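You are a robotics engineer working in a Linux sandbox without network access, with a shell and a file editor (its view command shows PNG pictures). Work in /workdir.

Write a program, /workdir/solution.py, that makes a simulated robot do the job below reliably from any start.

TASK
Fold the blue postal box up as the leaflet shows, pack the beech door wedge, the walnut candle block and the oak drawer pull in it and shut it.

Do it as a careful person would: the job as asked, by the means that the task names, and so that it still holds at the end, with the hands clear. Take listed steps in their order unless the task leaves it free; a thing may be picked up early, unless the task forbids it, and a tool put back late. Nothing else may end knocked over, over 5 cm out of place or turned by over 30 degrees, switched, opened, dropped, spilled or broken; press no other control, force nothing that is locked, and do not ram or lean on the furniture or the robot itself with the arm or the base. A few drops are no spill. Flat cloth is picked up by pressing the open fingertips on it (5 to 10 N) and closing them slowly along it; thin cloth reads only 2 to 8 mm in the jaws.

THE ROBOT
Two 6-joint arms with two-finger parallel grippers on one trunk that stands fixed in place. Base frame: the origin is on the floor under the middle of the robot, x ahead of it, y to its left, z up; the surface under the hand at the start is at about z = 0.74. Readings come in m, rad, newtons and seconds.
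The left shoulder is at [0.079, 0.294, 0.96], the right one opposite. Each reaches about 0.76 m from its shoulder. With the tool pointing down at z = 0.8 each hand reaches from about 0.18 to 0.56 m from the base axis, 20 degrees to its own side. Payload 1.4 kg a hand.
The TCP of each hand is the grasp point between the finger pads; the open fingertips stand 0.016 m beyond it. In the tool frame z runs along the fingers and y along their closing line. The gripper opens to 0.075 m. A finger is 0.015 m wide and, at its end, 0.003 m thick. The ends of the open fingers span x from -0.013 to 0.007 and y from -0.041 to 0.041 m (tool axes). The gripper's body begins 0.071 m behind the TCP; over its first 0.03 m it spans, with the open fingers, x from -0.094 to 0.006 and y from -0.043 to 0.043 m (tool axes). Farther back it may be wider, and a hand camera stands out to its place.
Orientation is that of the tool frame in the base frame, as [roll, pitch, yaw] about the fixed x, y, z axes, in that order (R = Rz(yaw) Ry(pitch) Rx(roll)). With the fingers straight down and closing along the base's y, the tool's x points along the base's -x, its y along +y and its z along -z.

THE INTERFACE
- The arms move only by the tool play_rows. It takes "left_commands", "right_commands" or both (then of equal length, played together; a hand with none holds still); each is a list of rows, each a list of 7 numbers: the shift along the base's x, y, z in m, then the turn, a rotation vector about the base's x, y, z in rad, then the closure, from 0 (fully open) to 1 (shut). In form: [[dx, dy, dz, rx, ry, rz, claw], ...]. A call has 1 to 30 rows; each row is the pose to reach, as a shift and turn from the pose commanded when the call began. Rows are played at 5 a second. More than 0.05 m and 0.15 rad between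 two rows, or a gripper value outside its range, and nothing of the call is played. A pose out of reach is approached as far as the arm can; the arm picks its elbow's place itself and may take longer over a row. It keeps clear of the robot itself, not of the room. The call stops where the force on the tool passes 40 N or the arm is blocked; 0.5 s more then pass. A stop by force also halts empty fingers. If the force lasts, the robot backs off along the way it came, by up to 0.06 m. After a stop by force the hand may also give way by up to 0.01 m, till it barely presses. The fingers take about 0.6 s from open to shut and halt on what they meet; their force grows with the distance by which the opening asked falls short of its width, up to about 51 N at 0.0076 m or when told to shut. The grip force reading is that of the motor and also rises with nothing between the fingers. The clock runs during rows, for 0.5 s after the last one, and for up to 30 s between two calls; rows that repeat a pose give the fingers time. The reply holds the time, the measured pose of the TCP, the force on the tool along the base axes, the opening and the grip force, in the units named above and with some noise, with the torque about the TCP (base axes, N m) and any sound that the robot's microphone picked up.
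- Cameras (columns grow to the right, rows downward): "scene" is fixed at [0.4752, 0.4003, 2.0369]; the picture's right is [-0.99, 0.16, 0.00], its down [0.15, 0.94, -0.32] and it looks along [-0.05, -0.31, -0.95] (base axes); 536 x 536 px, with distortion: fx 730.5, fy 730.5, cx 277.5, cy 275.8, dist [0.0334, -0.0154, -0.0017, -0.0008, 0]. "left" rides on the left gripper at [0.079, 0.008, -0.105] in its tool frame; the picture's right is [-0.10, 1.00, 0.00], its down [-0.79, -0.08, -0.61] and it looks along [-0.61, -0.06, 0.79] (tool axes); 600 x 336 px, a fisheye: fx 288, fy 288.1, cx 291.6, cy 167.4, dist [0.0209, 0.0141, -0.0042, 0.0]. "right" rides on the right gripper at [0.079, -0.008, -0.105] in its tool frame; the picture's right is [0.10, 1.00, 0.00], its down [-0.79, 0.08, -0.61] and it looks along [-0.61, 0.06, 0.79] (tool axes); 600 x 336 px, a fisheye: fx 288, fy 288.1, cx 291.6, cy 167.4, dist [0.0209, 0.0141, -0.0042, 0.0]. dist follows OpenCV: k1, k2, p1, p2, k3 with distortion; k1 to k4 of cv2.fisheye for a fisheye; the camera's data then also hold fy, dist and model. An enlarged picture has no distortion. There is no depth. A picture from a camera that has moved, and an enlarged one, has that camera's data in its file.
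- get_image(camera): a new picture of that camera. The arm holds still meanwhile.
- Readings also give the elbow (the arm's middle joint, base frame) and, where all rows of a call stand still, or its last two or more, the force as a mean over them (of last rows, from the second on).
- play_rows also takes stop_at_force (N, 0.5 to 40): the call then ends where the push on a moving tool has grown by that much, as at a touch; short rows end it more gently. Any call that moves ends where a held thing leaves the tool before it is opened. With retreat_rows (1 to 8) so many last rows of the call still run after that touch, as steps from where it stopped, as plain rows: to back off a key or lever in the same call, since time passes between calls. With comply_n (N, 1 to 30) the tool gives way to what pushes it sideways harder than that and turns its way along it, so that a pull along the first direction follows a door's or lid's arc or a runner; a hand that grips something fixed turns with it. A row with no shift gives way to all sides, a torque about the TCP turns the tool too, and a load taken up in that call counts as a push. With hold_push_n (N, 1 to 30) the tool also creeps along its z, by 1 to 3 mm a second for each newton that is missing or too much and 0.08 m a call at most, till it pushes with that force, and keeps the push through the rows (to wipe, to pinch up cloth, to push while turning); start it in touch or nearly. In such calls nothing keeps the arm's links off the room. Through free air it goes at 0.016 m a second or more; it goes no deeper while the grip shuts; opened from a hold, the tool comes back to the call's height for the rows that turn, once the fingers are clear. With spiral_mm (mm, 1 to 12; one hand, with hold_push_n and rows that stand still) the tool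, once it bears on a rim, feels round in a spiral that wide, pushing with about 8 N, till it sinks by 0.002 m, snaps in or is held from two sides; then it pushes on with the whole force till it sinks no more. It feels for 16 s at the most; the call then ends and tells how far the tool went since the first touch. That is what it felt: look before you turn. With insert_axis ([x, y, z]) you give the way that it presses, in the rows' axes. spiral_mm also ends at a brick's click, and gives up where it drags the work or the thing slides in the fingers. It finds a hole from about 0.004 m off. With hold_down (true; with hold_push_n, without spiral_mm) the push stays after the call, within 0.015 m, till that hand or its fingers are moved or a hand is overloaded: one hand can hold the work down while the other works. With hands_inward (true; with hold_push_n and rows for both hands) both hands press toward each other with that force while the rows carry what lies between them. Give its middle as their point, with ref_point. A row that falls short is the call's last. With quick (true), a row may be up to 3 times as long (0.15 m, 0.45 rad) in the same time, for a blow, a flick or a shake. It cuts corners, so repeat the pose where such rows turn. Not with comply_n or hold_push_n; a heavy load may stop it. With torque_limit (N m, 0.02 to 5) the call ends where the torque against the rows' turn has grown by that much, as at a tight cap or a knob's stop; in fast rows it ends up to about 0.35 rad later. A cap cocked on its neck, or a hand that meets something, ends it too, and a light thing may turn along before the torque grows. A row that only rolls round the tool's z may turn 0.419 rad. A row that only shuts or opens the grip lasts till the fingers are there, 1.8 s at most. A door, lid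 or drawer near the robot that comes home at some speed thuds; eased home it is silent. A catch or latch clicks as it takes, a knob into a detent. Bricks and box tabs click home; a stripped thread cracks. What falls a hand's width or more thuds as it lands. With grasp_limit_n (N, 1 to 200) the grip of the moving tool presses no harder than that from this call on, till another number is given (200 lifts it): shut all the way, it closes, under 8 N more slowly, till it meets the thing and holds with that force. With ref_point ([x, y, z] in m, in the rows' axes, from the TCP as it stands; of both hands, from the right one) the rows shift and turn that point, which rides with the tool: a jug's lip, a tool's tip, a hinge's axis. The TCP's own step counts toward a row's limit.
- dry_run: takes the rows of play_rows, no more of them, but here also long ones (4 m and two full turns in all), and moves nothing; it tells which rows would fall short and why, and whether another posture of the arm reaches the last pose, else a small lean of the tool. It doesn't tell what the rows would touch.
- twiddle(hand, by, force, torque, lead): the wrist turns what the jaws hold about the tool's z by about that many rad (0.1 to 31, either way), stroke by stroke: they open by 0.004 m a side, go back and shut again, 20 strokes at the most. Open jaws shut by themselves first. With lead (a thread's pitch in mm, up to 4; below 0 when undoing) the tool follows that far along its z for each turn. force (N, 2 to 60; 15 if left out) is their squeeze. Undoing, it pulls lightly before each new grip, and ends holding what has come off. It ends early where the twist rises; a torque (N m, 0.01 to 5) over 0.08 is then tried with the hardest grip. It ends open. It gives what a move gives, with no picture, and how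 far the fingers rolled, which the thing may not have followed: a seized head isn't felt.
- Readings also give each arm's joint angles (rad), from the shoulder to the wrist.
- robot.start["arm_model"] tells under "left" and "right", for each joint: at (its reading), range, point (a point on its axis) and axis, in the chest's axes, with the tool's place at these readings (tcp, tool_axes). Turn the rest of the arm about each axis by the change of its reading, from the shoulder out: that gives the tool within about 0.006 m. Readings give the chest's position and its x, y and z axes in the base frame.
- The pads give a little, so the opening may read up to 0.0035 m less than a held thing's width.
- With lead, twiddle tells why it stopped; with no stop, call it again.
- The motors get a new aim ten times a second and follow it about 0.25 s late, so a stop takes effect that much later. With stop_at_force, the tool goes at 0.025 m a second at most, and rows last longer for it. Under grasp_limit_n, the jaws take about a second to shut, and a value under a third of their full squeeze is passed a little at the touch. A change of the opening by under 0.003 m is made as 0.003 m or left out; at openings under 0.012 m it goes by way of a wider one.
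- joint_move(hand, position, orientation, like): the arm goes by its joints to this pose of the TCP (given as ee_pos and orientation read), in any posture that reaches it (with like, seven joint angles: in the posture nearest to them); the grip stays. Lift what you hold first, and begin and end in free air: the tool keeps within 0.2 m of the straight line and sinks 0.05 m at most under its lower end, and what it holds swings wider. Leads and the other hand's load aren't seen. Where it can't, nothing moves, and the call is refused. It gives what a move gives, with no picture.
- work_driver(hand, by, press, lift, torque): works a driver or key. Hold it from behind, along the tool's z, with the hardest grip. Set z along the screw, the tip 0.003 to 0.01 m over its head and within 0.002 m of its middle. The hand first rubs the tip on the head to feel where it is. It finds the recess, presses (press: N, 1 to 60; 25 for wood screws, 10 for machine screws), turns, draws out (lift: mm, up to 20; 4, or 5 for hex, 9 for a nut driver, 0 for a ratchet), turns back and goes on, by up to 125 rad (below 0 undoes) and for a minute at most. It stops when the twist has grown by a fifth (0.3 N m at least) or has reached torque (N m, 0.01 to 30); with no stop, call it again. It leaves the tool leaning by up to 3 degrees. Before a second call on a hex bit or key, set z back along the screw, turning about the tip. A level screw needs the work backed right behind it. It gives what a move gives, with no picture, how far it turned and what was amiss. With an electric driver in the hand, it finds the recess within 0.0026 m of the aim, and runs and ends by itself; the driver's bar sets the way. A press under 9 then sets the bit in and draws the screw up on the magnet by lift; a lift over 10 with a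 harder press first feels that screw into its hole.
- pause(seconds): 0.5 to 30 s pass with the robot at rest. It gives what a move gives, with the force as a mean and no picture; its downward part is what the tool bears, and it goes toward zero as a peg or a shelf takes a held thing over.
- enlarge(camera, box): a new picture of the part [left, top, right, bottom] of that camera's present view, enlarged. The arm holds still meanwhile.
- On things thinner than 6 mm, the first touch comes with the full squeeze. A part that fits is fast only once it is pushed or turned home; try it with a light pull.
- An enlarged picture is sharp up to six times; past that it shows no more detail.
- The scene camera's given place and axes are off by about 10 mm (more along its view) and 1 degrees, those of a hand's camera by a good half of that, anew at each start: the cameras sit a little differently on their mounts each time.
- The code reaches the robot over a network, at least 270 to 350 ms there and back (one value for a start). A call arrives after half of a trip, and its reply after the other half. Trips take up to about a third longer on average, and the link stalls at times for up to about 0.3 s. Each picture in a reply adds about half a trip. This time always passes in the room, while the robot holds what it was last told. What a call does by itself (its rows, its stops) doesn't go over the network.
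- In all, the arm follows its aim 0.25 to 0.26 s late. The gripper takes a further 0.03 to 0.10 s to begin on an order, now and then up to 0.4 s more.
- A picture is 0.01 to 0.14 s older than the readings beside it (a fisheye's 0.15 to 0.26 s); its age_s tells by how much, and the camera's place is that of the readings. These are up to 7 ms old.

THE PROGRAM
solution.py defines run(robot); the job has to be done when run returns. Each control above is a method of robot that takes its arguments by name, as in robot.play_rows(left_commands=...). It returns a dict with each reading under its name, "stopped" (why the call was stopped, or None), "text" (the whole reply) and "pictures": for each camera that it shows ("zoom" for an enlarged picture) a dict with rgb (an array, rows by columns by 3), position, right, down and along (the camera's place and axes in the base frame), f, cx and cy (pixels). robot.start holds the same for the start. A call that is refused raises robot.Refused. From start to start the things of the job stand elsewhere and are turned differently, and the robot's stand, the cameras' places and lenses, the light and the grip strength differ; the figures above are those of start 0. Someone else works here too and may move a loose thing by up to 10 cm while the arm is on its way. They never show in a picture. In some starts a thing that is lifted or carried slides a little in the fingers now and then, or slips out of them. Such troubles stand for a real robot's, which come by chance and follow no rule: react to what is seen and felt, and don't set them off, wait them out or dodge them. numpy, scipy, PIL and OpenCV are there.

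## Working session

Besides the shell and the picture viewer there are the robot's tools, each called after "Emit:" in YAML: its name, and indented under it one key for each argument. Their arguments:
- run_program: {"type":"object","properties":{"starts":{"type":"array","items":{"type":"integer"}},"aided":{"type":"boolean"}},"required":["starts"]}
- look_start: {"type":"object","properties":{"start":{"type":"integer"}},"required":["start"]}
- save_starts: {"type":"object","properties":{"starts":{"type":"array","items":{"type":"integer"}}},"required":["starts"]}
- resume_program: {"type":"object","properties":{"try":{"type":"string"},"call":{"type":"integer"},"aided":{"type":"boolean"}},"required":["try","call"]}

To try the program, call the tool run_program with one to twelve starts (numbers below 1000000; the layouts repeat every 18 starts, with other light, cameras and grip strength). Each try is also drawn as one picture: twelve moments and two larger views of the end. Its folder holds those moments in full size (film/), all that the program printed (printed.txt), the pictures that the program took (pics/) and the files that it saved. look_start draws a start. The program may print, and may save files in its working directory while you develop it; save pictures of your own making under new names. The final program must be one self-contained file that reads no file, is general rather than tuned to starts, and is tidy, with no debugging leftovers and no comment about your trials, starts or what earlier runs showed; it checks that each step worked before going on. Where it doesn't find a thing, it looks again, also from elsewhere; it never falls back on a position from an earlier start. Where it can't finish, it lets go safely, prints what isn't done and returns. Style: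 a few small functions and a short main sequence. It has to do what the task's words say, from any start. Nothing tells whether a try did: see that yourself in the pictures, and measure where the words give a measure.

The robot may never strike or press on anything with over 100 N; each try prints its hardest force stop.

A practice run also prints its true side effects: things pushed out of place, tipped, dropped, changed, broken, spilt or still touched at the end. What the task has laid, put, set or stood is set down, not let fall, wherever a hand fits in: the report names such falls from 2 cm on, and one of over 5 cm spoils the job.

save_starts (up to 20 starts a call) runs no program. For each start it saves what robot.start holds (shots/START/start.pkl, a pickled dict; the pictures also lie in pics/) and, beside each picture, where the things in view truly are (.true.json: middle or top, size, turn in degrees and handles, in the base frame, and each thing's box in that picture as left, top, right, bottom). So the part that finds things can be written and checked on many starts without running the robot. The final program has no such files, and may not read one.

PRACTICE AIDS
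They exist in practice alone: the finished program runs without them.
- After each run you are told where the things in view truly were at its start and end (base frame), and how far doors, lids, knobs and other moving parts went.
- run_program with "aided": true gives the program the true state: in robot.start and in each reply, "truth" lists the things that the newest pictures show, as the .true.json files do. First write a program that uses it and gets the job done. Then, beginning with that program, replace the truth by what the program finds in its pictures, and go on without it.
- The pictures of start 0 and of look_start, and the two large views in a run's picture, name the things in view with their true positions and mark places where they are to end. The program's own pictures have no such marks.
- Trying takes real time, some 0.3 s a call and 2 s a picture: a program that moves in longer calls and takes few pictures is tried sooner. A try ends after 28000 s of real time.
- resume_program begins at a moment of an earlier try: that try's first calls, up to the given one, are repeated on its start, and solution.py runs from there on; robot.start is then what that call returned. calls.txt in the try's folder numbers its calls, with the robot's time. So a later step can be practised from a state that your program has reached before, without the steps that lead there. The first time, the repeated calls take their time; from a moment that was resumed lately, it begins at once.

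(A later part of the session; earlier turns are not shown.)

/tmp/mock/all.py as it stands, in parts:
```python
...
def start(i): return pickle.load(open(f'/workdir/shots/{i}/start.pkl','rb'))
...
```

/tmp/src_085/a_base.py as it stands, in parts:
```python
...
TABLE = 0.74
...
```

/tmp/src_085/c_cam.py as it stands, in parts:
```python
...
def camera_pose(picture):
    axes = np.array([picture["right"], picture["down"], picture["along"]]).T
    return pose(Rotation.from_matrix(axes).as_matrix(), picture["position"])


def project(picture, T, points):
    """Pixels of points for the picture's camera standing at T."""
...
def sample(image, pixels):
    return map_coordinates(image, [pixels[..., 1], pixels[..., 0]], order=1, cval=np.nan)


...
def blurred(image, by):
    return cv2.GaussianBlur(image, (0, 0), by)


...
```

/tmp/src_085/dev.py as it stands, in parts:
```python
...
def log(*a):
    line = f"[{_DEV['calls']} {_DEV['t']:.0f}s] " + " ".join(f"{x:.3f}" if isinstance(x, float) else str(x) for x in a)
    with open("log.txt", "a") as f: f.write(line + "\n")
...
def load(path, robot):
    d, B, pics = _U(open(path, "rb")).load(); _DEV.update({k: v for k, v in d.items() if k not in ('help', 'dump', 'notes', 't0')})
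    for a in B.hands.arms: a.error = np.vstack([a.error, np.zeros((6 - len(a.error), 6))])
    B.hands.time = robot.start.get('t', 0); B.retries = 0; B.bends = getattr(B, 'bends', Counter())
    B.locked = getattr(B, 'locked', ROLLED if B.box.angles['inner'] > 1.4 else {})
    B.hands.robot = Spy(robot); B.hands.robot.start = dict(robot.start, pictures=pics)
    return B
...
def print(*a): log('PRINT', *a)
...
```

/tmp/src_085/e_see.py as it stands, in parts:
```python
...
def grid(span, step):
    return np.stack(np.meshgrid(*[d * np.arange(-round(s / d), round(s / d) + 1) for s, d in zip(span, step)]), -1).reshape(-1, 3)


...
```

```bash
cd /workdir && sed -n 275,453p src/k_fold.py; my/r.sh 085_start81 4 45 0 150; echo; my/r.sh 085_start85 4 45 0 150
```

```text
# ---------------------------------------------------------------- rolling the inner wall over the ears

ROLLED = {name: rad(angle) for name, angle in (("front", 90), ("rim", 81), ("inner", 98), ("side+", 89), ("side-", 89),
                                               ("front ear+", 90), ("front ear-", 90))}
OFFSETS = np.array([[-0.018, 0, -0.028], [0.025, 0, 0.015]])       # how far a hand that lags may be aimed off its way


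def rolling_front(bends):
    """At what angle the front wall stands while a finger holds the inner wall turned so far."""
    return np.interp(bends, rad([50, 60, 74, 88, 102]), rad([55, 67, 76, 83, 86]))


def rolling_finger(bends):
    """Where that finger is."""
    sink = np.interp(bends, rad([115, 145]), [0.014, 0.012])
    return behind_edge(rolling_front(bends), bends, sink) + np.outer(np.interp(bends, rad([60, 120]), [0.003, 0]), X)


class Roller:
    """The outer finger raises the front wall and backs it, and the inner one rolls its top over the ears."""

    def __init__(self, R, anew):
        self.R, self.lean = R, rad(26) * anew       # anew: the top is bent right over from an earlier try

    def stroke(self, box, points, widths, pushes=(0, 0, 0), speed=0.06, side=0 * X, lean=0.0):
        return stroke(box.crease("front"), about(1, lean) @ self.R, np.array(points) + corner_drop(self.R) * Z, widths, pushes, speed, side)

    def raising(self, box):
        """Comes down behind the wall, and takes it up by its ridge."""
        fronts = np.linspace(box.angles["front"], np.pi / 2, 6)
        points = (arc(0.0508, fronts) + 0.002 * X - np.outer(np.interp(fronts, rad([30, 60]), [0.018, 0.013]), Z)).clip(0)
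        behind = max(points[0, 0], behind_edge(fronts[0], bend_of(box) / (1 if self.lean else 3), 0)[0, 0]) + 0.014
        pushes = np.outer(np.interp(fronts, rad([45, 80]), [6, 4]), -X)
        return self.stroke(box, np.vstack([[behind, 0, 0.11], [behind, 0, points[0, 2]], points]), JAW, np.vstack([0 * X, 0 * X, pushes]), 0.05, X)

    def freeing(self, box):
        return self.stroke(box, [[0.046, 0, 0.037], [0.052, 0, 0.115]], JAW, speed=0.08, side=X)

    def entering(self, box):
        """The inner finger comes down behind the inner wall; over one that is bent right over, it is lifted instead."""
        if self.lean:
            return self.stroke(box, [[0.002, 0, 0.036]] * 2, [JAW, 0.046], -4 * X, side=X, lean=self.lean)
        return self.stroke(box, behind_edge(box.angles["front"], bend_of(box), 0.014) + [[0.017, 0, 0.036], [0.017, 0, 0.002]], 0.05, side=-X)

    def rolling(self, box, bend, height, offset=0):
        """From the given height of the inner finger on; the outer one closes in only once it is below the wall's top."""
        lean = np.clip((height - 0.036) / 0.04, 0, self.lean)
        point = rolling_finger(bend)
        push = arc(np.interp(bend, rad([50, 85]), [1, 5]), rolling_front(bend) + bend + np.pi / 2)
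        width = (0.0055 - point[0, 0]) / np.cos(lean) if height - 0.04 * lean < 0.046 else 0.05
        return self.stroke(box, point + offset, width, np.minimum(push, [2, 0, 9]), side=-X, lean=lean)

    def pinching(self, box, heights, press=0):
        return self.stroke(box, np.outer(heights, Z) - 0.0035 * X, 0, -press * Z, 0.03)

    def leaving(self, box):
        return self.stroke(box, np.outer([0.01, 0.015, 0.02, 0.09], Z), [0.03, 0.05, 0.07, 0.07], speed=0.08)

    def pressing(self, box, along, force):
        top = np.array([-0.006, along, 0.054])
        return self.stroke(box, top + np.outer([0.012, 0, 0, 0, 0, 0.012], Z), 0.003, np.outer([0, 2, force, force, 0, 0], -Z))


def roll_task(box):
    holds = presses([[u, v, CARD] for v in (0.05, 0.11, 0.18, 0.26) for u in (0, 0.02, -0.02)])
    rollers = [Roller(upright(yaw) @ about(1, pitch), bend_of(box) > rad(78)) for yaw in (np.pi / 2, -np.pi / 2) for pitch in rad([0, 15, -15, 30, -30])]
    return Task([Work([roller.raising(box), roller.entering(box.folded({"front": rad(52)})),
                       *(roller.rolling(box, bend, 0.04) for bend in rad([90, 160])), roller.leaving(box)],
                      holds, np.array([0, -4.2, -HOLD]), abs(roller.R[2, 0]) / 140, roller) for roller in rollers],
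                family("front") + ["front ear+", "front ear-"], [{"front": a, "rim": b, "inner": 0} for a, b in rad([[45, 45], [90, 50], [90, 100]])])


def doubt_front(bench, rolled):
    """Tells the next look that the front wall may have sprung open, or be rolled in if it once was."""
    tops = rad([(rim, rim / 6) for rim in range(16, 65, 6)] + [(44, inner) for inner in range(24, 73, 6) if rolled])
    bench.guesses = [ROLLED] * int(rolled) + [{"front": f, "rim": r, "inner": i} for f in rad(np.arange(38, 59, 2)) for r, i in tops]


def right_front(bench, arm, roller):
    """Bends the front wall upright, so that it stays half way up."""
    box = bench.box
    bench.do(arm, roller.raising(box), hold=HOLD)
    bench.expect("front", rad(47), rad(25), rad(62))
    bench.hands.wait(1)
    bench.do(arm, roller.freeing(box), hold=HOLD)
    bench.look(arm)
    if bench.box.angles["front"] < rad(35):
        raise Failed("the front wall doesn't stay up")


def roll_down(bench, arm, roller):
    """Turns the inner wall down in steps, each from where the finger has got to; tells whether it got there.

    Where it jams on the ears, rocking the hand works them back toward the front wall."""
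    bends, offset, bend = rad(np.arange(181)), np.zeros(3), 0
    for _ in range(22):
        place = bench.place(arm, "front", -1) * [1, 0, 1]
        before, bend = bend, bends[np.linalg.norm(rolling_finger(bends) - place, axis=1).argmin()]
        log("   BEND", round(np.degrees(rolling_front(bend))), round(np.degrees(bend)), "place", np.round(place * 1e3)[::2], "offset", np.round(offset * 1e3)[::2])
        if bend > rad(142):
            return True
        aim = min(bend + rad(15 if rad(68) < bend < rad(115) else 25), rad(154))
        jammed = rad(104) < bend < before + rad(6) and offset[2] < -0.012
        for aside in offset * Z + np.outer([0.022, -0.014], X) if jammed else [offset]:
            bench.do(arm, roller.rolling(bench.box, aim, place[2], aside), hold=HOLD)
        offset += 0.5 * (rolling_finger(aim)[0] - bench.place(arm, "front", -1)) * (Z if jammed else X + Z)
        offset.clip(*OFFSETS, offset)
    return False


def get_astride(bench, arm, roller):
    """Brings the fingertips low on both walls, but well off the floor; gives by how much they must be aimed higher."""
    aim, offset = np.array([-0.012, 0, 0.012]), np.zeros(3)
    if bench.place(arm, "front")[2] < 0.008:       # the box comes up with the fingers for some way before they slip
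        bench.do(arm, roller.stroke(bench.box, aim + 0.024 * Z, 0.03, 4 * Z), hold=HOLD)
    for _ in range(3):
        bench.do(arm, roller.stroke(bench.box, aim + offset, 0.03, -3 * Z), hold=HOLD)
        if bench.place(arm, "front")[2] < aim[2] + 0.007:
            break
        offset += (aim - bench.place(arm, "front")) * Z
    return offset[2]


def pinch_upright(bench, arm, roller):
    """Pinches the inner wall upright, and lets it go so gently that its tabs drop into the mouths of their slots."""
    for _ in range(3):
        offset = get_astride(bench, arm, roller)
        bench.hands.wait(2)
        bench.hands.grip(arm, 0)
        bench.do(arm, roller.pinching(bench.box, offset + np.array([0.012, 0.018, 0.018]), -4), hold=10)
        bench.hands.grip(arm, 0, grasp_limit_n=9)
        bench.do(arm, roller.pinching(bench.box, offset + np.array([0.018, 0.007, 0.007]), 5), hold=10)
        for limit in (6, 4, 2.5, 1):
            bench.hands.grip(arm, 0, grasp_limit_n=limit)
            bench.hands.wait(1)
            log("   LIMIT", limit, "w%.1f" % (arm.width * 1e3), tr())
        overshot = 0.006 < arm.width < 0.0089       # tabs in their slots keep the two walls farther apart
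        bench.hands.grip(arm, 0.016, grasp_limit_n=200)
        if not overshot:
            return


def roll_over(bench, arm, roller):
    """Turns the inner wall down over the ears, or gets astride one that is down; tells whether it is."""
    if bench.box.angles["front"] > rad(80):
        bench.do(arm, roller.stroke(bench.box, np.outer([0.09, 0.03], Z) - 0.0035 * X, 0.04), hold=HOLD)
        return True
    if roller.lean:
        bench.do(arm, roller.raising(bench.box), hold=HOLD)
    else:
        right_front(bench, arm, roller)
    bench.do(arm, roller.entering(bench.box), hold=HOLD)
    return roll_down(bench, arm, roller)


def roll_front(bench):
    """Rolls the front wall's top over the ears, and presses on it till both tabs have clicked home."""
    plan = bench.plan(roll_task(bench.box))
    arm, roller = plan.arm, plan.work.how
    bench.begin(plan)
    down = roll_over(bench, arm, roller)
    if down:
        pinch_upright(bench, arm, roller)
    bench.do(arm, roller.leaving(bench.box), hold=10)
    bench.box = bench.box.folded(dict(zip(family("front"), rad([90, 81, 98] if down else [50, 50, 8]))))
    doubt_front(bench, down or roller.lean > 0)
    bench.look(arm)
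    bench.hands.clicks *= bench.box.angles["front"] > rad(80)
    for along, force in ((0, 16), (0.045, 24), (-0.045, 24), (0, 30)):
        if bench.hands.clicks < 2 and bench.box.angles["front"] > rad(80):
            with suppress(Failed):
                bench.do(arm, roller.pressing(bench.box, along, force), hold=10)
    bench.end(plan)
    if bench.hands.clicks < 2 or bench.box.angles["front"] < rad(80):
        doubt_front(bench, down or roller.lean > 0)
        raise Failed("the inner wall's tabs don't click home")
    bench.locked = ROLLED
[269] plan ['front'] 0.010 left p[0. -134. 114.] cam -0 lean 30 to -0
[272] look 0.71 0.1s moved 1 err -0.6 -0.5 -0.1 front:-4 | 
[274] at [-6 -40 46] off [-6 6 4] F [3 -18 0] w75 front=83 rim=38 inner=2 back=7 box=(406, -178, -168.0, 7)
[276] at [0 -95 119] off [0 1 0] F [2 0 -4] w75 front=45 rim=36 inner=1 back=0 box=(406, -178, -168)
[278] look 0.63 0.4s moved 2 err -1.6 1.2 0.0 | 
[279] at [0 -169 83] off [0 2 1] F [0 2 2] w49 
[279] BEND 55 5 place [63. 79.] offset [0. 0.]
[280] at [-3 -140 90] off [-3 7 3] F [3 -10 0] w49 front=55 rim=37 inner=2
[280] BEND 55 38 place [34. 86.] offset [3. -2.]
[281] at [-2 -98 85] off [-2 10 1] F [2 -12 -1] w49 front=75 rim=51 inner=4
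[281] BEND 72 67 place [-8. 81.] offset [6. -2.]
[282] at [-1 -76 64] off [-1 5 2] F [2 -12 5] w49 front=92 rim=63 inner=10 side+=78 fE+=114 side-=84 fE-=102
[282] BEND 84 91 place [-30. 60.] offset [5. -2.]
[283] at [-1 -76 62] off [-1 0 9] F [5 -12 9] w49 rim=64 inner=14 side+=80 fE+=116
[283] BEND 84 94 place [-30. 57.] offset [2. -6.]
[284] at [-1 -75 60] off [-1 -1 14] F [4 -13 11] w49 front=91 rim=66 inner=15 side+=81 fE+=118
[284] BEND 85 96 place [-31. 55.] offset [0. -10.]
[285] at [-1 -75 59] off [-1 -3 18] F [5 -13 11] w49 rim=67 inner=17 side+=83 fE+=119 side-=85
[285] BEND 85 98 place [-31. 54.] offset [-2. -13.]
[286] at [-1 -75 58] off [-1 -5 22] F [2 -6 12] w49 rim=69 inner=19 side+=84 fE+=120 fE-=103
[286] BEND 85 99 place [-31. 53.] offset [-4. -17.]
[287] at [-1 -75 55] off [-1 -7 24] F [3 -10 15] w49 rim=70 inner=21 side+=86 fE+=121 side-=86 fE-=102
[287] BEND 86 105 place [-31. 50.] offset [-6. -20.]
[288] at [-2 -75 54] off [-2 -9 29] F [5 -12 14] w48 rim=71 inner=23 side+=88 fE+=122 side-=87 fE-=103
[288] BEND 86 107 place [-31. 49.] offset [-8. -24.]
[289] at [-2 -76 51] off [-2 18 32] F [0 8 11] w49 rim=73 inner=22 side+=89
[290] at [-2 -73 53] off [-2 -15 34] F [4 -12 17] w48 rim=74 side+=90 fE+=123 side-=88
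[290] BEND 86 110 place [-32. 47.] offset [-8. -28.]
[291] at [-2 -76 49] off [-2 19 36] F [1 7 12] w49 rim=76 side+=91
[292] at [-4 -69 51] off [-4 -10 37] F [4 -12 16] w48 side+=92
[292] BEND 86 113 place [-37. 45.] offset [-8. -28.]
[293] at [-4 -68 49] off [-4 22 37] F [1 7 11] w40 rim=77 fE+=122 fE-=102
[294] at [-5 -64 50] off [-5 -10 38] F [4 -13 17] w40 fE-=103
[294] BEND 86 113 place [-37. 45.] offset [-8. -28.]
[295] at [-5 -66 48] off [-5 24 36] F [1 7 10] w38 fE+=121 fE-=100
[296] at [-4 -63 50] off [-4 -10 39] F [5 -13 17] w38 
[296] BEND 86 113 place [-37. 45.] offset [-8. -28.]
[297] at [-5 -65 48] off [-5 24 36] F [0 7 10] w38 fE+=120 fE-=98
[298] at [-5 -63 50] off [-5 -9 39] F [5 -12 17] w38 
[298] BEND 86 112 place [-37. 45.] offset [-8. -28.]
[299] at [-5 -66 48] off [-5 23 35] F [0 7 10] w38 fE+=119 fE-=97
[300] at [-5 -63 50] off [-5 -9 38] F [5 -12 16] w38 fE-=98
[300] BEND 86 113 place [-38. 45.] offset [-8. -28.]
[301] at [-5 -66 48] off [-5 24 36] F [1 8 11] w38 fE+=118 fE-=96
[302] at [-4 -63 49] off [-4 -10 38] F [5 -13 17] w38 inner=23 fE-=97

[253] plan ['front'] 0.007 right p[-0. -132. 113.] cam -0 lean 15 to 180
[256] look 0.57 0.1s moved 2 err -0.5 -0.5 -0.2 | 
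[258] at [1 -42 44] off [1 4 3] F [0 -9 -1] w75 front=91 rim=21 inner=-1 fE+=93 fE-=92 box=(338, -145, 113)
[260] at [-1 -97 119] off [-1 -1 1] F [-1 -1 -4] w75 front=49 rim=28 inner=1 fE-=88
[262] look 0.53 0.3s moved 1 err 0.3 0.3 -0.1 | 
[263] at [0 -171 82] off [0 0 -1] F [-1 -1 4] w49 
[263] BEND 55 4 place [65. 79.] offset [0. 0.]
[264] at [1 -144 88] off [1 4 2] F [0 -10 -1] w49 front=56 rim=30 inner=2 fE+=92
[264] BEND 55 33 place [38. 85.] offset [2. -1.]
[265] at [0 -108 83] off [0 7 -2] F [0 -9 -1] w49 front=76 rim=35 inner=3
[265] BEND 67 60 place [2. 81.] offset [4. 0.]
[266] at [-2 -81 67] off [-2 1 -2] F [1 -8 3] w49 front=92 rim=55 inner=8 fE+=102 fE-=99
[266] BEND 81 84 place [-25. 64.] offset [2. 1.]
[267] at [-2 -80 65] off [-2 -6 7] F [0 -7 6] w49 rim=56 inner=13 side+=83
[267] BEND 82 86 place [-26. 62.] offset [-2. -3.]
[268] at [-1 -80 64] off [-1 -11 10] F [1 -6 6] w49 front=91 rim=58 inner=14 fE+=101 side-=83
[268] BEND 83 87 place [-26. 60.] offset [-7. -6.]
[269] at [-2 -79 62] off [-2 -15 13] F [1 -6 8] w49 rim=60 inner=18 side+=84 fE+=100 side-=84
[269] BEND 84 92 place [-27. 57.] offset [-11. -9.]
[270] at [-2 -79 59] off [-2 -19 16] F [0 -6 7] w49 inner=26
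[270] BEND 85 95 place [-27. 54.] offset [-15. -12.]
[271] at [-2 -78 57] off [-2 -22 19] F [0 -6 9] w49 rim=62 inner=29 side+=85
[271] BEND 85 99 place [-28. 52.] offset [-18. -14.]
[272] at [-2 -79 54] off [-2 -25 21] F [0 0 15] w49 rim=57 inner=45 fE+=99 side-=85 fE-=98
[272] BEND 86 108 place [-27. 49.] offset [-18. -17.]
[273] at [-6 -61 19] off [-6 -6 -6] F [0 1 4] w49 front=87 rim=82 inner=44 side+=88 fE+=89 side-=88 fE-=89
[273] BEND 86 142 place [-45. 16.] offset [-12. -5.]
[274] at [-6 -70 13] off [-6 -10 -6] F [0 8 2] w27 front=88 rim=70 inner=89 back=1 fE+=90 fE-=90 box=(338, -145, 113.0, 1)
[274] BEND 86 160 place [-25. 10.] offset [-12. 0.]
[275] at [-5 -68 10] off [-5 2 -5] F [0 7 4] w30 rim=71 inner=84 back=0 fE+=89 fE-=89 box=(338, -145, 113)
[278] at [-5 -76 16] off [-5 2 -5] F [-2 3 -8] w9 front=90 rim=68.6 inner=111.5 back=2 fE+=90 fE-=90 box=(337, -146, 112.0, 2)
[280] at [-6 -78 8] off [-6 0 -2] F [-2 -1 10] w9 rim=69.2 inner=110.8 back=0 box=(337, -146, 112)
[282] LIMIT 6 w9.1 rim=69.9 inner=110.2
[284] LIMIT 4 w9.1 rim=70.2 inner=109.9
[286] LIMIT 2.500 w9.1 rim=70.4 inner=109.7
[288] LIMIT 1 w9.1 rim=70.5 inner=109.6
[290] at [-3 -82 91] off [-3 0 -2] F [-1 1 -3] w70 front=52 rim=42 inner=65 side+=84 fE+=88 side-=82 fE-=88
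[292] look 0.51 1.6s moved 4 err -0.2 2.0 -0.1 front:-4 fE+:+6 | 
[295] look 0.57 0.1s moved 0 err -0.1 2.3 -0.1 front:-4 fE+:+6 | 
[295] PRINT the inner wall's tabs don't click home
[301] look 0.60 0.9s moved 4 err 1.0 -1.4 0.0 | 
[301] plan ['front'] -0.014 right p[-0. -93. 114.] cam -0 lean 30 to 180
[301] SLIDE from [0.341 -0.145 112.542] to [0.34 -0.03 148.545]
[303] item err beech [1. 2. -1.] [(0.754, 0)]
[303] refit beech [0. 0. -1.492] [0.78]
```

```bash
cd /workdir && sed -n 1,60p src/b_arm.py; ls shots | tr '\n' ' '; python3 my/off.py <<'E'
import os,pickle
for i in sorted(int(x) for x in os.listdir('/workdir/shots')):
    s=pickle.load(open(f'/workdir/shots/{i}/start.pkl','rb'))
    out=[]
    for cam in ('scene','left','right'):
        p=s['pictures'][cam]
        pts=np.r_[0.5,0,TABLE]+grid([0.24,0.45,0],[0.01,0.01,1])
        px=project(p,camera_pose(p),pts)
        r,g,b=(np.log(sample(c,px)+2) for c in cv2.split(blurred(p['rgb'].astype(np.float32),1)))
        ok=(r-b>0.15)&(g>3.9)&(g<5.4)
        out.append('%5.2f %5.2f g%4.2f n%4d'%(np.median((r-g)[ok]),np.median((g-b)[ok]),np.median(g[ok]),ok.sum()))
    print(i,' | '.join(out))
E
```

```text
# ---------------------------------------------------------------- arms

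JOINTS = [0, 1, 3, 4, 5, 6]
# Spread of an arm's unknowns: joint zeros, foot pose, camera pose, play, sag and the links' lengths.
ARM_SPREAD = np.array([[.02, .03, .03, .04, .04, .04], [.007] * 3 + [.012] * 3,
                       [.005, .005, .01] + [.008] * 3, [.002] * 6, [0, .01, .01, .01, .01, 0], [.001, .003, .003, .001, 0, 0]])
PLAY = -0.002
# In rad: each joint's friction, its growth with the load (N m), and the sag with that load.
FRICTION = np.array([[8.2, 8, 6, 11.5, 12, 12.7], [0, 2.1, 2.3, 4, 13, 0], [0, -0.4, -0.6, 0, 0, 0]]) / 1e3
STIFFNESS = np.array([80.0, 80, 80, 10, 10, 10])    # of the joints, N m / rad


class Arm:
    """One arm: its kinematics, their measured errors, and the friction of its joints."""
    load = np.zeros((0, 4))      # balls that fill what the hand carries

    def __init__(self, start, side):
        model = start["arm_model"][side]
        point, axes = np.array(model["point"])[JOINTS], np.array(model["tool_axes"])
        self.side, self.sign = side, np.sign(model["axis"][0][2])
        self.range = np.array(model["range"])[JOINTS]
        self.q = np.array(model["at"])[JOINTS]
        self.foot = np.r_[point[0, :2], point[1, 2]] + start["chest position"]
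        wrist = point[5] + axes[2] * (axes[2] @ (point[4] - point[5]))
        self.links = np.linalg.norm([np.r_[(point[1] - point[0])[:2], 0], point[2] - point[1],
                                     point[3] - point[2], wrist - point[3]], axis=1)
        self.crook = self.q[1] + self.q[2] - np.arccos(unit(point[3] - point[2])[2])
        self.reach = axes @ (model["tcp"] - wrist) + TIP * Z
        seen = camera_pose(start["pictures"][side])
        self.mount = inv(self.read(self.q)) @ seen
        outward = np.sign(self.foot[1])      # at rest the arm swings out, the farther if the scene camera looks past it
        self.aside = outward * (1.55 if outward * start["pictures"]["scene"]["position"][1] > 0.55 else 0.75)
        self.error = 0 * ARM_SPREAD
        self.aim, self.goal = self.q.copy(), self.q.copy()
        self.way = np.zeros(6)
        self.claw, self.width, self.force, self.push = 0.0, JAW, np.zeros(3), np.zeros(6)

    def skeleton(self, q, longer=0):
        """Shoulder, elbow, forearm's end and wrist, and the tool's axes, for joint angles q."""
        swing = about(2, self.sign * q[..., 0])
        pitch = np.cumsum(q[..., 1:4], -1)
        angles = np.concatenate([np.full_like(q[..., :1], np.pi / 2), pitch - [0, self.crook, 0]], -1)
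        bones = np.stack([np.sin(angles), 0 * angles, np.cos(angles)], -1) * (self.links + longer)[:, None]
        R = (swing @ about(1, pitch[..., 2]) @ about(0, self.sign * (q[..., 4] - np.pi / 2))
             @ about(2, self.sign * q[..., 5]))
        return np.cumsum(bones, -2) @ np.swapaxes(swing, -1, -2) + self.foot, R

    def read(self, q, longer=0):
        """The fingertips' pose as the motors have it."""
        points, R = self.skeleton(q, longer)
        return pose(R, points[..., 3, :] + R @ self.reach)

    def bend(self, q, way, error):
        """How far the joints truly stand from their readings."""
        pitch = np.cumsum(q[..., 1:4], -1) - [0, self.crook, 0]
        lever = np.sin(pitch)
        load = np.stack([0 * q[..., 0], lever[..., 0] + lever[..., 1], lever[..., 1], lever[..., 2],
                         (q[..., 4] - np.pi / 2) * np.cos(pitch[..., 2]), 0 * q[..., 0]], -1)
0 1 10 11 12 13 14 15 16 17 18 19 2 20 200 201 202 203 204 205 206 207 208 209 21 210 211 212 213 214 215 216 217 23 24 25 26 27 28 29 3 30 31 32 33 34 35 36 37 38 39 4 40 41 42 43 44 45 46 47 48 49 5 50 51 52 53 54 55 56 57 58 6 7 74 79 8 9 0  0.17  0.22 g4.85 n2741 |  0.18  0.21 g4.96 n2229 |  0.17  0.21 g4.91 n2232
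1  0.19  0.24 g4.93 n2859 |  0.14  0.18 g5.08 n1628 |  0.18  0.22 g4.87 n2410
2  0.27  0.28 g4.73 n3058 |  0.16  0.20 g4.85 n2162 |  0.21  0.26 g4.79 n2237
3  0.21  0.27 g4.72 n2562 |  0.23  0.26 g4.75 n2186 |  0.18  0.22 g4.69 n2112
4  0.20  0.24 g4.69 n1668 |  0.13  0.19 g4.48 n2023 |  0.14  0.15 g4.55 n1799
5  0.17  0.22 g4.74 n1837 |  0.16  0.18 g4.65 n2312 |  0.13  0.12 g4.66 n1620
6  0.20  0.24 g5.10 n2352 |  0.19  0.19 g4.99 n2212 |  0.19  0.22 g4.87 n2069
7  0.20  0.21 g4.91 n2628 |  0.16  0.22 g4.94 n2506 |  0.16  0.23 g4.91 n2195
8  0.19  0.26 g5.02 n2941 |  0.16  0.21 g4.94 n2179 |  0.20  0.26 g4.82 n2422
9  0.17  0.21 g4.98 n2251 |  0.20  0.21 g4.94 n2482 |  0.19  0.21 g4.91 n2375
10  0.16  0.18 g4.87 n2542 |  0.18  0.15 g5.04 n2004 |  0.21  0.21 g4.99 n2305
11  0.19  0.22 g4.64 n2459 |  0.18  0.17 g4.88 n1600 |  0.21  0.22 g4.67 n2056
12  0.21  0.22 g4.70 n2102 |  0.19  0.21 g4.63 n2211 |  0.22  0.21 g4.68 n2321
13  0.19  0.24 g4.90 n3269 |  0.15  0.19 g5.07 n1825 |  0.20  0.25 g4.89 n2346
14  0.20  0.20 g4.94 n2988 |  0.22  0.21 g4.99 n2117 |  0.16  0.20 g4.96 n2335
15  0.19  0.25 g4.79 n3101 |  0.19  0.21 g5.00 n2275 |  0.19  0.23 g4.59 n1614
16  0.20  0.21 g4.68 n3028 |  0.20  0.21 g4.83 n1755 |  0.20  0.25 g4.86 n2096
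17  0.19  0.22 g4.79 n1848 |  0.20  0.19 g4.85 n2232 |  0.17  0.19 g4.67 n1796
18  0.19  0.22 g5.02 n2641 |  0.12  0.15 g4.87 n1428 |  0.17  0.20 g4.79 n1910
19  0.15  0.23 g4.96 n2299 |  0.17  0.22 g4.96 n2351 |  0.19  0.23 g4.86 n2446
20  0.22  0.26 g4.71 n3039 |  0.21  0.26 g4.85 n2008 |  0.15  0.22 g4.90 n2019
21  0.20  0.23 g4.66 n2722 |  0.20  0.20 g4.81 n2224 |  0.14  0.17 g4.63 n1543
23  0.14  0.18 g4.54 n1875 |  0.19  0.21 g4.81 n1763 |  0.22  0.17 g4.33 n1594
24  0.17  0.24 g4.95 n2401 |  0.20  0.19 g5.00 n2020 |  0.17  0.18 g4.97 n1926
25  0.17  0.23 g4.83 n2526 |  0.14  0.22 g4.94 n2279 |  0.19  0.26 g4.83 n2476
26  0.18  0.19 g4.81 n2609 |  0.19  0.20 g5.01 n2268 |  0.21  0.25 g4.78 n2209
27  0.22  0.25 g4.97 n2848 |  0.20  0.24 g4.94 n2537 |  0.17  0.21 g4.98 n2492
28  0.17  0.22 g5.02 n2717 |  0.15  0.16 g5.05 n1705 |  0.18  0.22 g4.92 n2015
29  0.18  0.22 g4.86 n2323 |  0.15  0.18 g4.79 n1848 |  0.22  0.23 g4.66 n2422
30  0.25  0.21 g4.64 n3074 |  0.18  0.17 g4.92 n1954 |  0.21  0.21 g4.61 n2403
31  0.21  0.25 g5.04 n2672 |  0.19  0.19 g4.91 n2399 |  0.17  0.18 g4.96 n1766
32  0.20  0.22 g5.02 n2683 |  0.17  0.18 g4.97 n1859 |  0.19  0.22 g4.87 n2352
33  0.21  0.23 g4.89 n3012 |  0.18  0.17 g4.98 n2167 |  0.22  0.23 g4.86 n1904
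34  0.24  0.27 g4.59 n3016 |  0.20  0.23 g4.82 n2181 |  0.18  0.21 g4.83 n1939
35  0.18  0.21 g4.85 n2907 |  0.20  0.22 g4.94 n1881 |  0.19  0.21 g4.72 n2159
36  0.21  0.24 g4.94 n2559 |  0.16  0.18 g4.89 n2021 |  0.19  0.20 g4.88 n2354
37  0.15  0.21 g4.89 n2850 |  0.24  0.20 g4.96 n2058 |  0.17  0.23 g4.94 n2456
38  0.20  0.23 g4.67 n2440 |  0.20  0.20 g4.78 n2010 |  0.17  0.20 g4.90 n1802
39  0.20  0.23 g4.62 n2826 |  0.21  0.20 g4.78 n1761 |  0.17  0.21 g4.75 n2005
40  0.22  0.26 g4.68 n1620 |  0.23  0.22 g4.62 n1889 |  0.12  0.13 g4.68 n1580
41  0.19  0.22 g4.67 n1604 |  0.17  0.20 g4.67 n2303 |  0.15  0.15 g4.64 n1548
42  0.24  0.23 g4.89 n3439 |  0.20  0.19 g4.98 n1929 |  0.15  0.19 g4.77 n1498
43  0.20  0.23 g4.81 n2604 |  0.21  0.22 g4.90 n2603 |  0.16  0.22 g4.87 n2370
44  0.19  0.23 g4.87 n2737 |  0.19  0.22 g4.78 n2247 |  0.18  0.24 g4.85 n2470
45  0.18  0.24 g4.97 n2886 |  0.23  0.24 g4.91 n2483 |  0.23  0.25 g5.06 n2550
46  0.20  0.20 g4.82 n2625 |  0.18  0.19 g4.84 n2156 |  0.21  0.22 g4.87 n1850
47  0.20  0.21 g4.73 n2524 |  0.22  0.22 g4.78 n2155 |  0.22  0.22 g4.69 n2104
48  0.20  0.21 g4.79 n2985 |  0.15  0.16 g4.86 n1652 |  0.17  0.23 g4.72 n2246
49  0.17  0.23 g4.83 n2682 |  0.17  0.22 g4.86 n2085 |  0.18  0.21 g4.85 n2222
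50  0.20  0.22 g4.92 n2835 |  0.16  0.15 g4.97 n1915 |  0.18  0.20 g4.96 n2506
51  0.21  0.25 g4.89 n2667 |  0.19  0.20 g4.87 n1868 |  0.17  0.23 g5.03 n1960
52  0.20  0.23 g4.86 n2997 |  0.21  0.22 g4.88 n2133 |  0.21  0.22 g4.88 n2303
53  0.18  0.20 g4.77 n2404 |  0.20  0.21 g4.74 n2162 |  0.19  0.22 g4.80 n2335
54  0.20  0.22 g5.06 n2169 |  0.18  0.22 g4.98 n2334 |  0.18  0.22 g4.82 n2112
55  0.20  0.25 g4.91 n3026 |  0.18  0.21 g4.93 n2527 |  0.22  0.27 g4.93 n2470
56  0.21  0.24 g4.64 n2317 |  0.16  0.19 g4.89 n2266 |  0.19  0.21 g4.93 n2143
57  0.18  0.21 g4.72 n2126 |  0.21  0.23 g4.87 n2333 |  0.24  0.24 g4.81 n2360
58  0.21  0.23 g4.60 n1521 |  0.17  0.19 g4.72 n1324 |  0.14  0.14 g4.78 n1714
74  0.42  0.37 g4.62 n3428 |  0.18  0.22 g4.89 n1956 |  0.20  0.23 g4.75 n1761
79  0.15  0.20 g4.88 n2303 |  0.18  0.24 g4.88 n2353 |  0.21  0.23 g5.11 n2405
200  0.22  0.23 g4.73 n2890 |  0.19  0.22 g4.92 n2175 |  0.15  0.24 g5.04 n2162
201  0.22  0.24 g4.67 n2554 |  0.22  0.20 g4.98 n2162 |  0.19  0.22 g4.79 n2089
202  0.22  0.24 g4.65 n1480 |  0.22  0.21 g4.59 n1784 |  0.15  0.14 g4.81 n1640
203  0.21  0.25 g4.61 n2117 |  0.17  0.23 g4.79 n1569 |  0.17  0.20 g4.75 n1682
204  0.18  0.23 g5.09 n2831 |  0.17  0.18 g5.01 n2174 |  0.19  0.21 g4.90 n2135
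205  0.21  0.22 g4.90 n2385 |  0.21  0.27 g4.77 n2412 |  0.20  0.21 g4.95 n2215
206  0.19  0.24 g4.83 n3035 |  0.23  0.26 g4.84 n2511 |  0.19  0.26 g4.85 n2391
207  0.19  0.22 g5.01 n2398 |  0.20  0.24 g4.88 n2275 |  0.22  0.25 g4.89 n2668
208  0.23  0.27 g4.87 n2190 |  0.19  0.24 g4.94 n2301 |  0.16  0.20 g4.77 n1921
209  0.19  0.22 g4.60 n2614 |  0.20  0.21 g4.73 n2213 |  0.23  0.25 g4.69 n2105
210  0.22  0.22 g4.65 n2944 |  0.19  0.20 g4.79 n1843 |  0.20  0.22 g4.44 n2234
211  0.19  0.25 g4.88 n2855 |  0.20  0.24 g4.96 n2205 |  0.22  0.25 g4.82 n2207
212  0.19  0.22 g4.88 n2825 |  0.16  0.17 g4.89 n2227 |  0.14  0.19 g4.97 n2175
213  0.21  0.25 g4.89 n3058 |  0.24  0.25 g5.03 n1837 |  0.18  0.22 g5.05 n2132
214  0.21  0.23 g4.51 n2808 |  0.18  0.21 g4.90 n1938 |  0.15  0.19 g4.79 n1889
215  0.20  0.23 g4.98 n2673 |  0.15  0.20 g4.94 n1732 |  0.19  0.23 g4.73 n2201
216  0.18  0.23 g4.80 n2623 |  0.15  0.19 g4.99 n2121 |  0.18  0.20 g4.91 n2243
217  0.16  0.24 g4.84 n2711 |  0.14  0.15 g5.10 n1783 |  0.18  0.21 g4.95 n2469
```

```bash
cd /workdir && grep -n "PRINT\|SLIDE\|plan \[" runs/085_start81/log.txt | sed -n '1,200p' | awk -F: '$1>100' | cut -c1-130 | tail -32; echo; grep -n "PRINT\|SLIDE\|plan \[\|LIMIT 1 " runs/085_start85/log.txt | cut -c1-130 | tail -36
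```

```text
149:[99 213s] SLIDE from [   0.338   -0.213 -147.908] to [   0.4    -0.18 -171.91]
157:[103 219s] plan ['floor'] 0.020 right p[-92.  40.  84.] cam -90 lean 0 to -180
162:[113 238s] plan ['side+'] 0.015 right p[ 99. -40.  60.] cam 90 lean 15 to -90
198:[150 353s] plan ['back ear-'] 0.019 right p[-92. 122.  75.] cam 90 lean 0 to -180 HOLD p[  -0. -110.    4.] cam 47 lean 12 to 
205:[162 385s] plan ['front ear-'] 0.010 right p[ -94. -122.   75.] cam -90 lean 0 to -180 HOLD p[ -50. -170.    3.] cam -0 lean 4
212:[174 419s] plan ['back ear+'] 0.007 right p[ 98. 112.  75.] cam -45 lean 12 to 135 HOLD p[   0. -110.    4.] cam 24 lean 12 to
221:[188 466s] plan ['back ear+'] 0.013 right p[65. 83. 75.] cam -7 lean 2 to -7 HOLD p[  50. -170.    3.] cam -0 lean 12 to -90
229:[201 496s] plan ['front ear+'] 0.007 right p[  99. -112.   75.] cam 90 lean 0 to -90 HOLD p[ -50. -170.    4.] cam -43 lean 45
238:[214 544s] plan ['front ear+'] 0.008 right p[ 65. -84.  75.] cam 10 lean 3 to 10 HOLD p[ -50. -170.    3.] cam -0 lean 30 to -
248:[227 574s] plan ['front'] 0.004 left p[  18. -175.   53.] cam 1 lean 16 to -18 HOLD p[18. 29.  6.] cam 38 lean 45 to 90
249:[227 574s] SLIDE from [   0.41    -0.193 -169.7  ] to [   0.4    -0.18 -169.7 ]
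257:[231 595s] plan ['floor'] 0.020 right p[-91.   0.  84.] cam 90 lean 0 to -180
262:[241 615s] plan ['front'] 0.010 left p[  18. -175.   52.] cam -0 lean 5 to -90 HOLD p[18. 29.  6.] cam 38 lean 45 to 90
289:[269 673s] plan ['front'] 0.010 left p[   0. -134.  114.] cam -0 lean 30 to -0 HOLD p[  0. 110.   3.] cam -0 lean 12 to 90
356:[320 768s] PRINT the inner wall's tabs don't click home
359:[326 782s] plan ['front'] 0.008 left p[   0. -109.  114.] cam -0 lean 30 to -0 HOLD p[  0. 110.   3.] cam 0 lean 12 to 90
428:[379 880s] PRINT the inner wall's tabs don't click home
431:[385 892s] plan ['front'] -0.008 left p[  -0. -108.  113.] cam -180 lean 15 to 0 HOLD p[ -0. 110.   3.] cam 0 lean 12 to 90
432:[385 892s] SLIDE from [   0.401   -0.181 -169.1  ] to [  0.36   -0.12  178.925]
440:[389 899s] plan ['floor'] 0.020 right p[-91.  40.  84.] cam 90 lean 0 to -180
445:[399 920s] plan ['front'] 0.012 left p[   0. -108.  112.] cam -0 lean 0 to -180 HOLD p[-20. 110.   3.] cam -0 lean 12 to 90
515:[453 1021s] PRINT the inner wall's tabs don't click home
518:[458 1032s] plan ['front'] 0.009 left p[  -0. -121.  112.] cam -0 lean 0 to -180 HOLD p[-20. 110.   3.] cam -0 lean 12 to 90
588:[512 1132s] PRINT the inner wall's tabs don't click home
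591:[517 1142s] plan ['front'] 0.009 left p[   0. -121.  112.] cam -0 lean 0 to -180 HOLD p[-20. 110.   3.] cam -0 lean 12 to 90
661:[571 1242s] PRINT the inner wall's tabs don't click home
664:[577 1254s] plan ['front'] 0.013 left p[   0. -115.  112.] cam -0 lean 0 to -180 HOLD p[-20. 110.   3.] cam -0 lean 12 to 90
734:[631 1355s] PRINT the inner wall's tabs don't click home
737:[636 1366s] plan ['front'] 0.014 left p[   0. -116.  112.] cam -0 lean 0 to -180 HOLD p[-20. 110.   3.] cam -0 lean 12 to 90
806:[689 1464s] PRINT the inner wall's tabs don't click home
809:[695 1476s] plan ['front'] 0.011 left p[   0. -116.  112.] cam -0 lean 0 to -180 HOLD p[-20. 110.   3.] cam -0 lean 12 to 90
878:[748 1574s] PRINT the inner wall's tabs don't click home

330:[301 713s] plan ['front'] -0.014 right p[ -0. -93. 114.] cam -0 lean 30 to 180 HOLD p[  0. 110.   6.] cam -23 lean 30 to -30
331:[301 713s] SLIDE from [  0.341  -0.145 112.542] to [  0.34   -0.03  148.545]
339:[305 720s] plan ['floor'] 0.019 right p[-91.  -0.  84.] cam 90 lean 0 to -180
344:[315 740s] plan ['front'] 0.011 left p[ -0. -93. 112.] cam -0 lean 0 to -180 HOLD p[  0. 180.   6.] cam -4 lean 30 to -150
360:[337 787s]    LIMIT 1 w9.1 rim=67.2 inner=112.7
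364:[344 797s] PRINT the inner wall's tabs don't click home
367:[350 810s] plan ['front'] 0.018 left p[  0. -92. 112.] cam -0 lean 0 to -180 HOLD p[  0. 180.   6.] cam -4 lean 30 to -150
383:[372 858s]    LIMIT 1 w9.1 rim=66.3 inner=113.6
387:[379 867s] PRINT the inner wall's tabs don't click home
390:[385 880s] plan ['front'] 0.017 left p[  0. -92. 112.] cam -0 lean 0 to -180 HOLD p[  0. 180.   6.] cam -4 lean 30 to -150
406:[407 926s]    LIMIT 1 w9.1 rim=65.9 inner=114.0
410:[415 946s] PRINT the inner wall's tabs don't click home
413:[421 958s] plan ['front'] 0.017 left p[  0. -92. 112.] cam -0 lean 0 to -180 HOLD p[  0. 180.   6.] cam -4 lean 30 to -150
429:[443 1005s]    LIMIT 1 w9.1 rim=65.6 inner=114.2
433:[451 1024s] PRINT the inner wall's tabs don't click home
436:[457 1036s] plan ['front'] 0.016 left p[ -0. -92. 112.] cam -0 lean 0 to -180 HOLD p[  0. 180.   6.] cam -4 lean 30 to -150
453:[479 1084s]    LIMIT 1 w9.1 rim=65.3 inner=114.5
458:[488 1103s] PRINT the inner wall's tabs don't click home
462:[495 1117s] plan ['front'] 0.018 left p[  0. -92. 112.] cam -0 lean 0 to -180 HOLD p[  0. 180.   6.] cam -4 lean 30 to -150
478:[517 1164s]    LIMIT 1 w9.1 rim=64.9 inner=114.9
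482:[525 1184s] PRINT the inner wall's tabs don't click home
485:[531 1197s] plan ['front'] 0.009 left p[  0. -92. 112.] cam -0 lean 0 to -180 HOLD p[  0. 180.   6.] cam -4 lean 30 to -150
501:[553 1243s]    LIMIT 1 w9.1 rim=64.8 inner=115.0
505:[561 1261s] PRINT the inner wall's tabs don't click home
508:[567 1274s] plan ['front'] 0.017 left p[  0. -92. 112.] cam -0 lean 0 to -180 HOLD p[  0. 180.   6.] cam -4 lean 30 to -150
527:[590 1323s]    LIMIT 1 w9.1 rim=65.3 inner=114.5
532:[599 1343s] PRINT the inner wall's tabs don't click home
536:[606 1357s] plan ['front'] 0.016 left p[  0. -92. 112.] cam -0 lean 0 to -180 HOLD p[ -0. 180.   6.] cam -4 lean 30 to -150
552:[628 1403s]    LIMIT 1 w9.1 rim=65.3 inner=114.5
556:[636 1420s] PRINT the inner wall's tabs don't click home
559:[642 1433s] plan ['front'] 0.017 left p[  0. -92. 112.] cam -0 lean 0 to -180 HOLD p[  0. 180.   6.] cam -4 lean 30 to -150
575:[664 1480s]    LIMIT 1 w9.1 rim=64.5 inner=115.3
579:[672 1499s] PRINT the inner wall's tabs don't click home
582:[678 1511s] plan ['front'] 0.008 left p[  0. -92. 112.] cam -0 lean 0 to -180 HOLD p[  0. 180.   6.] cam -4 lean 30 to -150
598:[700 1558s]    LIMIT 1 w9.1 rim=65.7 inner=114.2
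602:[708 1577s] PRINT the inner wall's tabs don't click home
```

```bash
cd /workdir && grep -h "LIMIT" runs/08[45]_start*/log.txt | grep "LIMIT [61] " | grep -v xxx | awk '{print $3,$4,$5,$6,$7}' | head -0; for d in runs/084_start* runs/085_start*; do echo -n "$d: "; grep "LIMIT [61] " $d/log.txt | head -6 | sed -e 's/.*LIMIT //; s/rim=//; s/inner=//' | awk '{printf "%s %s %s %s | ", $1,$2,$3,$4}'; echo; done; sed -n 344,364p runs/085_start85/log.txt | cut -c1-170; sed -n 515,545p runs/085_start81/log.txt | cut -c1-150
```

```text
runs/084_start39: 6 w9.1 74.9 105.4 | 1 w9.5 78.8 101.6 | 
runs/084_start42: 6 w8.6   | 1 w8.6   | 6 w9.2 71.0 109.1 | 1 w9.2 73.3 106.9 | 
runs/084_start46: 6 w9.2 77.8 102.5 | 1 w9.5   | 
runs/084_start47: 6 w9.4 78.8 101.5 | 1 w9.4 80.5 99.9 | 
runs/084_start48: 6 w9.1 73.3 106.9 | 1 w9.4 76.7 103.6 | 
runs/084_start49: 6 w9.4 80.2 100.2 | 1 w9.4   | 
runs/084_start50: 6 w9.3 80.2 100.2 | 1 w9.3   | 
runs/084_start52: 6 w9.2 79.5 100.8 | 1 w9.4   | 
runs/084_start53: 6 w9.2 80.0 100.4 | 1 w9.2   | 
runs/084_start55: 6 w9.2 79.7 100.6 | 1 w9.4   | 
runs/084_start56: 6 w9.2 78.7 101.7 | 1 w9.4   | 
runs/084_start58: 6 w9.4 80.0 100.4 | 1 w9.4   | 
runs/085_start58: 6 w9.4 78.2 102.1 | 1 w9.4   | 
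runs/085_start72: 6 w8.7   | 1 w8.7 70.4 109.7 | 6 w9.1 75.6 104.7 | 1 w9.5 78.8 101.5 | 
runs/085_start74: 
runs/085_start77: 6 w9.4 78.4 101.9 | 1 w9.4 80.2 100.2 | 
runs/085_start79: 
runs/085_start80: 6 w9.1 75.9 104.4 | 1 w9.3 80.2 100.2 | 
runs/085_start81: 
runs/085_start83: 6 w9.4 80.0 100.4 | 1 w9.4   | 
runs/085_start84: 6 w9.2 76.1 104.2 | 1 w9.4   | 
runs/085_start85: 6 w9.1 69.9 110.2 | 1 w9.1 70.5 109.6 | 6 w9.1 66.0 113.8 | 1 w9.1 67.2 112.7 | 6 w9.1 64.0 115.8 | 1 w9.1 66.3 113.6 | 
runs/085_start87: 6 w9.4 78.4 102.0 | 1 w9.4   | 
runs/085_start88: 6 w9.2 73.9 106.3 | 1 w9.5 79.5 100.8 | 
[315 740s] plan ['front'] 0.011 left p[ -0. -93. 112.] cam -0 lean 0 to -180 HOLD p[  0. 180.   6.] cam -4 lean 30 to -150
[315 740s] route 0.100 2.769 0.000
[318 747s] look share 0.56 0.1s moved 1 err -0.7 -0.2 -0.2 frontE+:+4 | 
[320 756s]   at [ -1 -42  42] off [-1  4  3] flex [-1  1  4] [1 0 0] F [ 9 -6  1] w75 front=90 rim=39 inner=63 back=2 frontE+=92 frontE-=93 box=(340, -30, 148.0, 2)
[321 758s]   at [  0 -57  50] off [0 6 2] flex [-1  4  3] [0 0 0] F [ 2 -2  2] w46 frontE+=93 frontE-=94
[321 758s]    BEND 85 98 place [-45.  59.] offset [0. 0.]
[322 760s]   at [  0 -68  30] off [ 0 -1 -7] flex [-1  1 -4] [0 0 0] F [0 2 4] w46 front=86 rim=40 inner=82 back=0 side+=85 frontE+=90 side-=84 frontE-=89 box=(340, -30, 
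[322 760s]    BEND 86 123 place [-35.  38.] offset [-0.  3.]
[323 762s]   at [  1 -72  25] off [ 1 -1 -3] flex [ 0  0 -1] [0 0 0] F [ 9 -1  2] w33 front=88 rim=54 inner=91 side+=86 frontE+=89 side-=86
[323 762s]    BEND 86 148 place [-26.  24.] offset [-0.  3.]
[324 764s]   at [  1 -69  15] off [1 1 1] flex [1 1 3] [0 0 0] F [ 5 -2  5] w30 rim=55.0 inner=96.9
[327 771s]   at [  1 -79  22] off [ 1 -1  2] flex [ 2  0 -1] [-1 -1  0] F [-4  3 -7] w8 front=90 rim=62.8 inner=116.9 back=-3 lid=5 side+=88? frontE+=90 side-=88 frontE-=
[329 774s]   at [  0 -79  11] off [ 0 -1  3] flex [-1  0  6] [-1  0  0] F [-2  1 11] w9 rim=65.0 inner=114.8 back=0 lid=0 box=(341, -29, 148.0, 0)
[331 777s]    LIMIT 6 w9.1 rim=66.0 inner=113.8
[333 780s]    LIMIT 4 w9.1 rim=66.6 inner=113.3
[335 784s]    LIMIT 2.500 w9.1 rim=67.0 inner=112.9
[337 787s]    LIMIT 1 w9.1 rim=67.2 inner=112.7
[339 792s]   at [ -1 -81  92] off [-1  0  1] flex [-1  1 -1] [0 0 0] F [-1  1 -4] w70 front=52 rim=42 inner=69 frontE+=88 frontE-=88
[341 792s] look share 0.45 1.9s moved 1 err 0.2 0.7 0.2 front:-3 frontE+:+4 frontE-:+4 | 
[344 797s] look share 0.51 0.1s moved 1 err 0.3 -0.4 0.1 frontE+:+4 frontE-:+5 | side-=82 box=(340, -29, 148.0, 0)
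[344 797s] PRINT the inner wall's tabs don't click home
[453 1021s] PRINT the inner wall's tabs don't click home
[456 1027s] route 0 3.121 0.000
[458 1032s] look share 0.83 0.4s moved 1 err -0.8 -0.7 -0.0  | side+=75?
[458 1032s] plan ['front'] 0.009 left p[  -0. -121.  112.] cam -0 lean 0 to -180 HOLD p[-20. 110.   3.] cam -0 lean 12 to 90
[458 1032s] route 0 3.185 0.000
[461 1038s] look share 0.71 0.1s moved 1 err -0.8 0.1 -0.1 rim:+11 inner:-13 | 
[463 1046s]   at [ -2 -41  42] off [-2  5  3] flex [-2  2  3] [1 0 0] F [  8 -13   1] w75 front=91 rim=41 inner=18 back=2 frontE+=103 frontE-=96 box=(
[465 1051s]   at [  1 -93 117] off [1 3 0] flex [ 2  3 -2] [ 0 -1  0] F [ 2  0 -4] w75 front=52 back=0 frontE+=94 frontE-=91 box=(365, -121, -180.0, 0
[467 1051s] look share 0.60 0.3s moved 1 err -2.0 -0.4 -0.1 rim:+12 inner:-11 | 
[468 1055s]   at [   2 -141   84] off [2 3 1] flex [2 4 2] [1 0 0] F [-1  2  2] w49 
[468 1055s]    BEND 55 35 place [35. 82.] offset [0. 0.]
[469 1057s]   at [  -2 -100   82] off [-2  8 -2] flex [-2  8 -2] [1 0 0] F [ 8 -9  0] w49 front=67 rim=48
[469 1057s]    BEND 70 65 place [-6. 81.] offset [4. 1.]
[470 1059s]   at [ -2 -72  60] off [-2  7 -4] flex [-3  8 -2] [2 0 0] F [ 8 -9  4] w49 front=82 rim=66 inner=25 side+=78 frontE+=115 frontE-=96
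[470 1059s]    BEND 84 94 place [-34.  59.] offset [5. 2.]
[471 1060s]   at [ -2 -68  55] off [-2  8  4] flex [-3 11  8] [3 0 0] F [ 5 -3  8] w49 front=87 rim=65 inner=27 side+=82 frontE+=123 side-=84 frontE-=
[471 1060s]    BEND 86 100 place [-38.  54.] offset [ 7. -1.]
[472 1062s]   at [ -1 -64  50] off [-1 14  6] flex [-2 18 11] [4 0 0] F [0 3 8] w49 front=91 inner=29 side+=88 frontE+=132 side-=86 frontE-=109
[472 1062s]    BEND 86 105 place [-42.  50.] offset [10. -4.]
[473 1063s]   at [ -1 -65  49] off [-1 16 11] flex [-1 20 13] [5 0 0] F [-6 10  6] w49 front=90 rim=66 frontE+=131 frontE-=108
[473 1063s]    BEND 86 106 place [-41.  49.] offset [13. -9.]
[474 1065s]   at [ -2 -66  49] off [-2 19 17] flex [-2 24 19] [5 1 0] F [-6 11  7] w49 
[474 1065s]    BEND 86 106 place [-40.  49.] offset [ 16. -14.]
[475 1066s]   at [ -1 -68  48] off [-1 26 20] flex [-1 30 23] [7 1 0] F [-5 10  9] w49 front=88 rim=68 side+=87 frontE+=128 frontE-=105
[476 1068s]   at [ -2 -62  48] off [-2 -4 20] flex [-3 -3 25] [ 2 -1  0] F [  6 -10  12] w49 front=91 inner=30 side+=92 frontE+=134 side-=88 frontE-=1
[476 1068s]    BEND 86 110 place [-44.  46.] offset [ 16. -17.]
[477 1070s]   at [ -2 -66  45] off [-2 29 23] flex [-1 34 26] [7 1 0] F [-3 11  8] w50 front=90 side-=87 frontE-=94
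[478 1072s]   at [ -1 -63  47] off [-1 -4 25] flex [-3 -3 31] [ 2 -1  0] F [  6 -10  14] w49 rim=69 frontE+=133
[478 1072s]    BEND 86 111 place [-43.  46.] offset [ 16. -21.]
[479 1074s]   at [ -2 -64  46] off [-2 25 29] flex [-2 30 33] [7 1 0] F [-4  9 10] w41 rim=68 inner=31
[480 1076s]   at [ -2 -62  47] off [-2 -9 30] flex [-3 -8 37] [ 1 -2  0] F [  6 -11  15] w41 rim=69 frontE+=132
```

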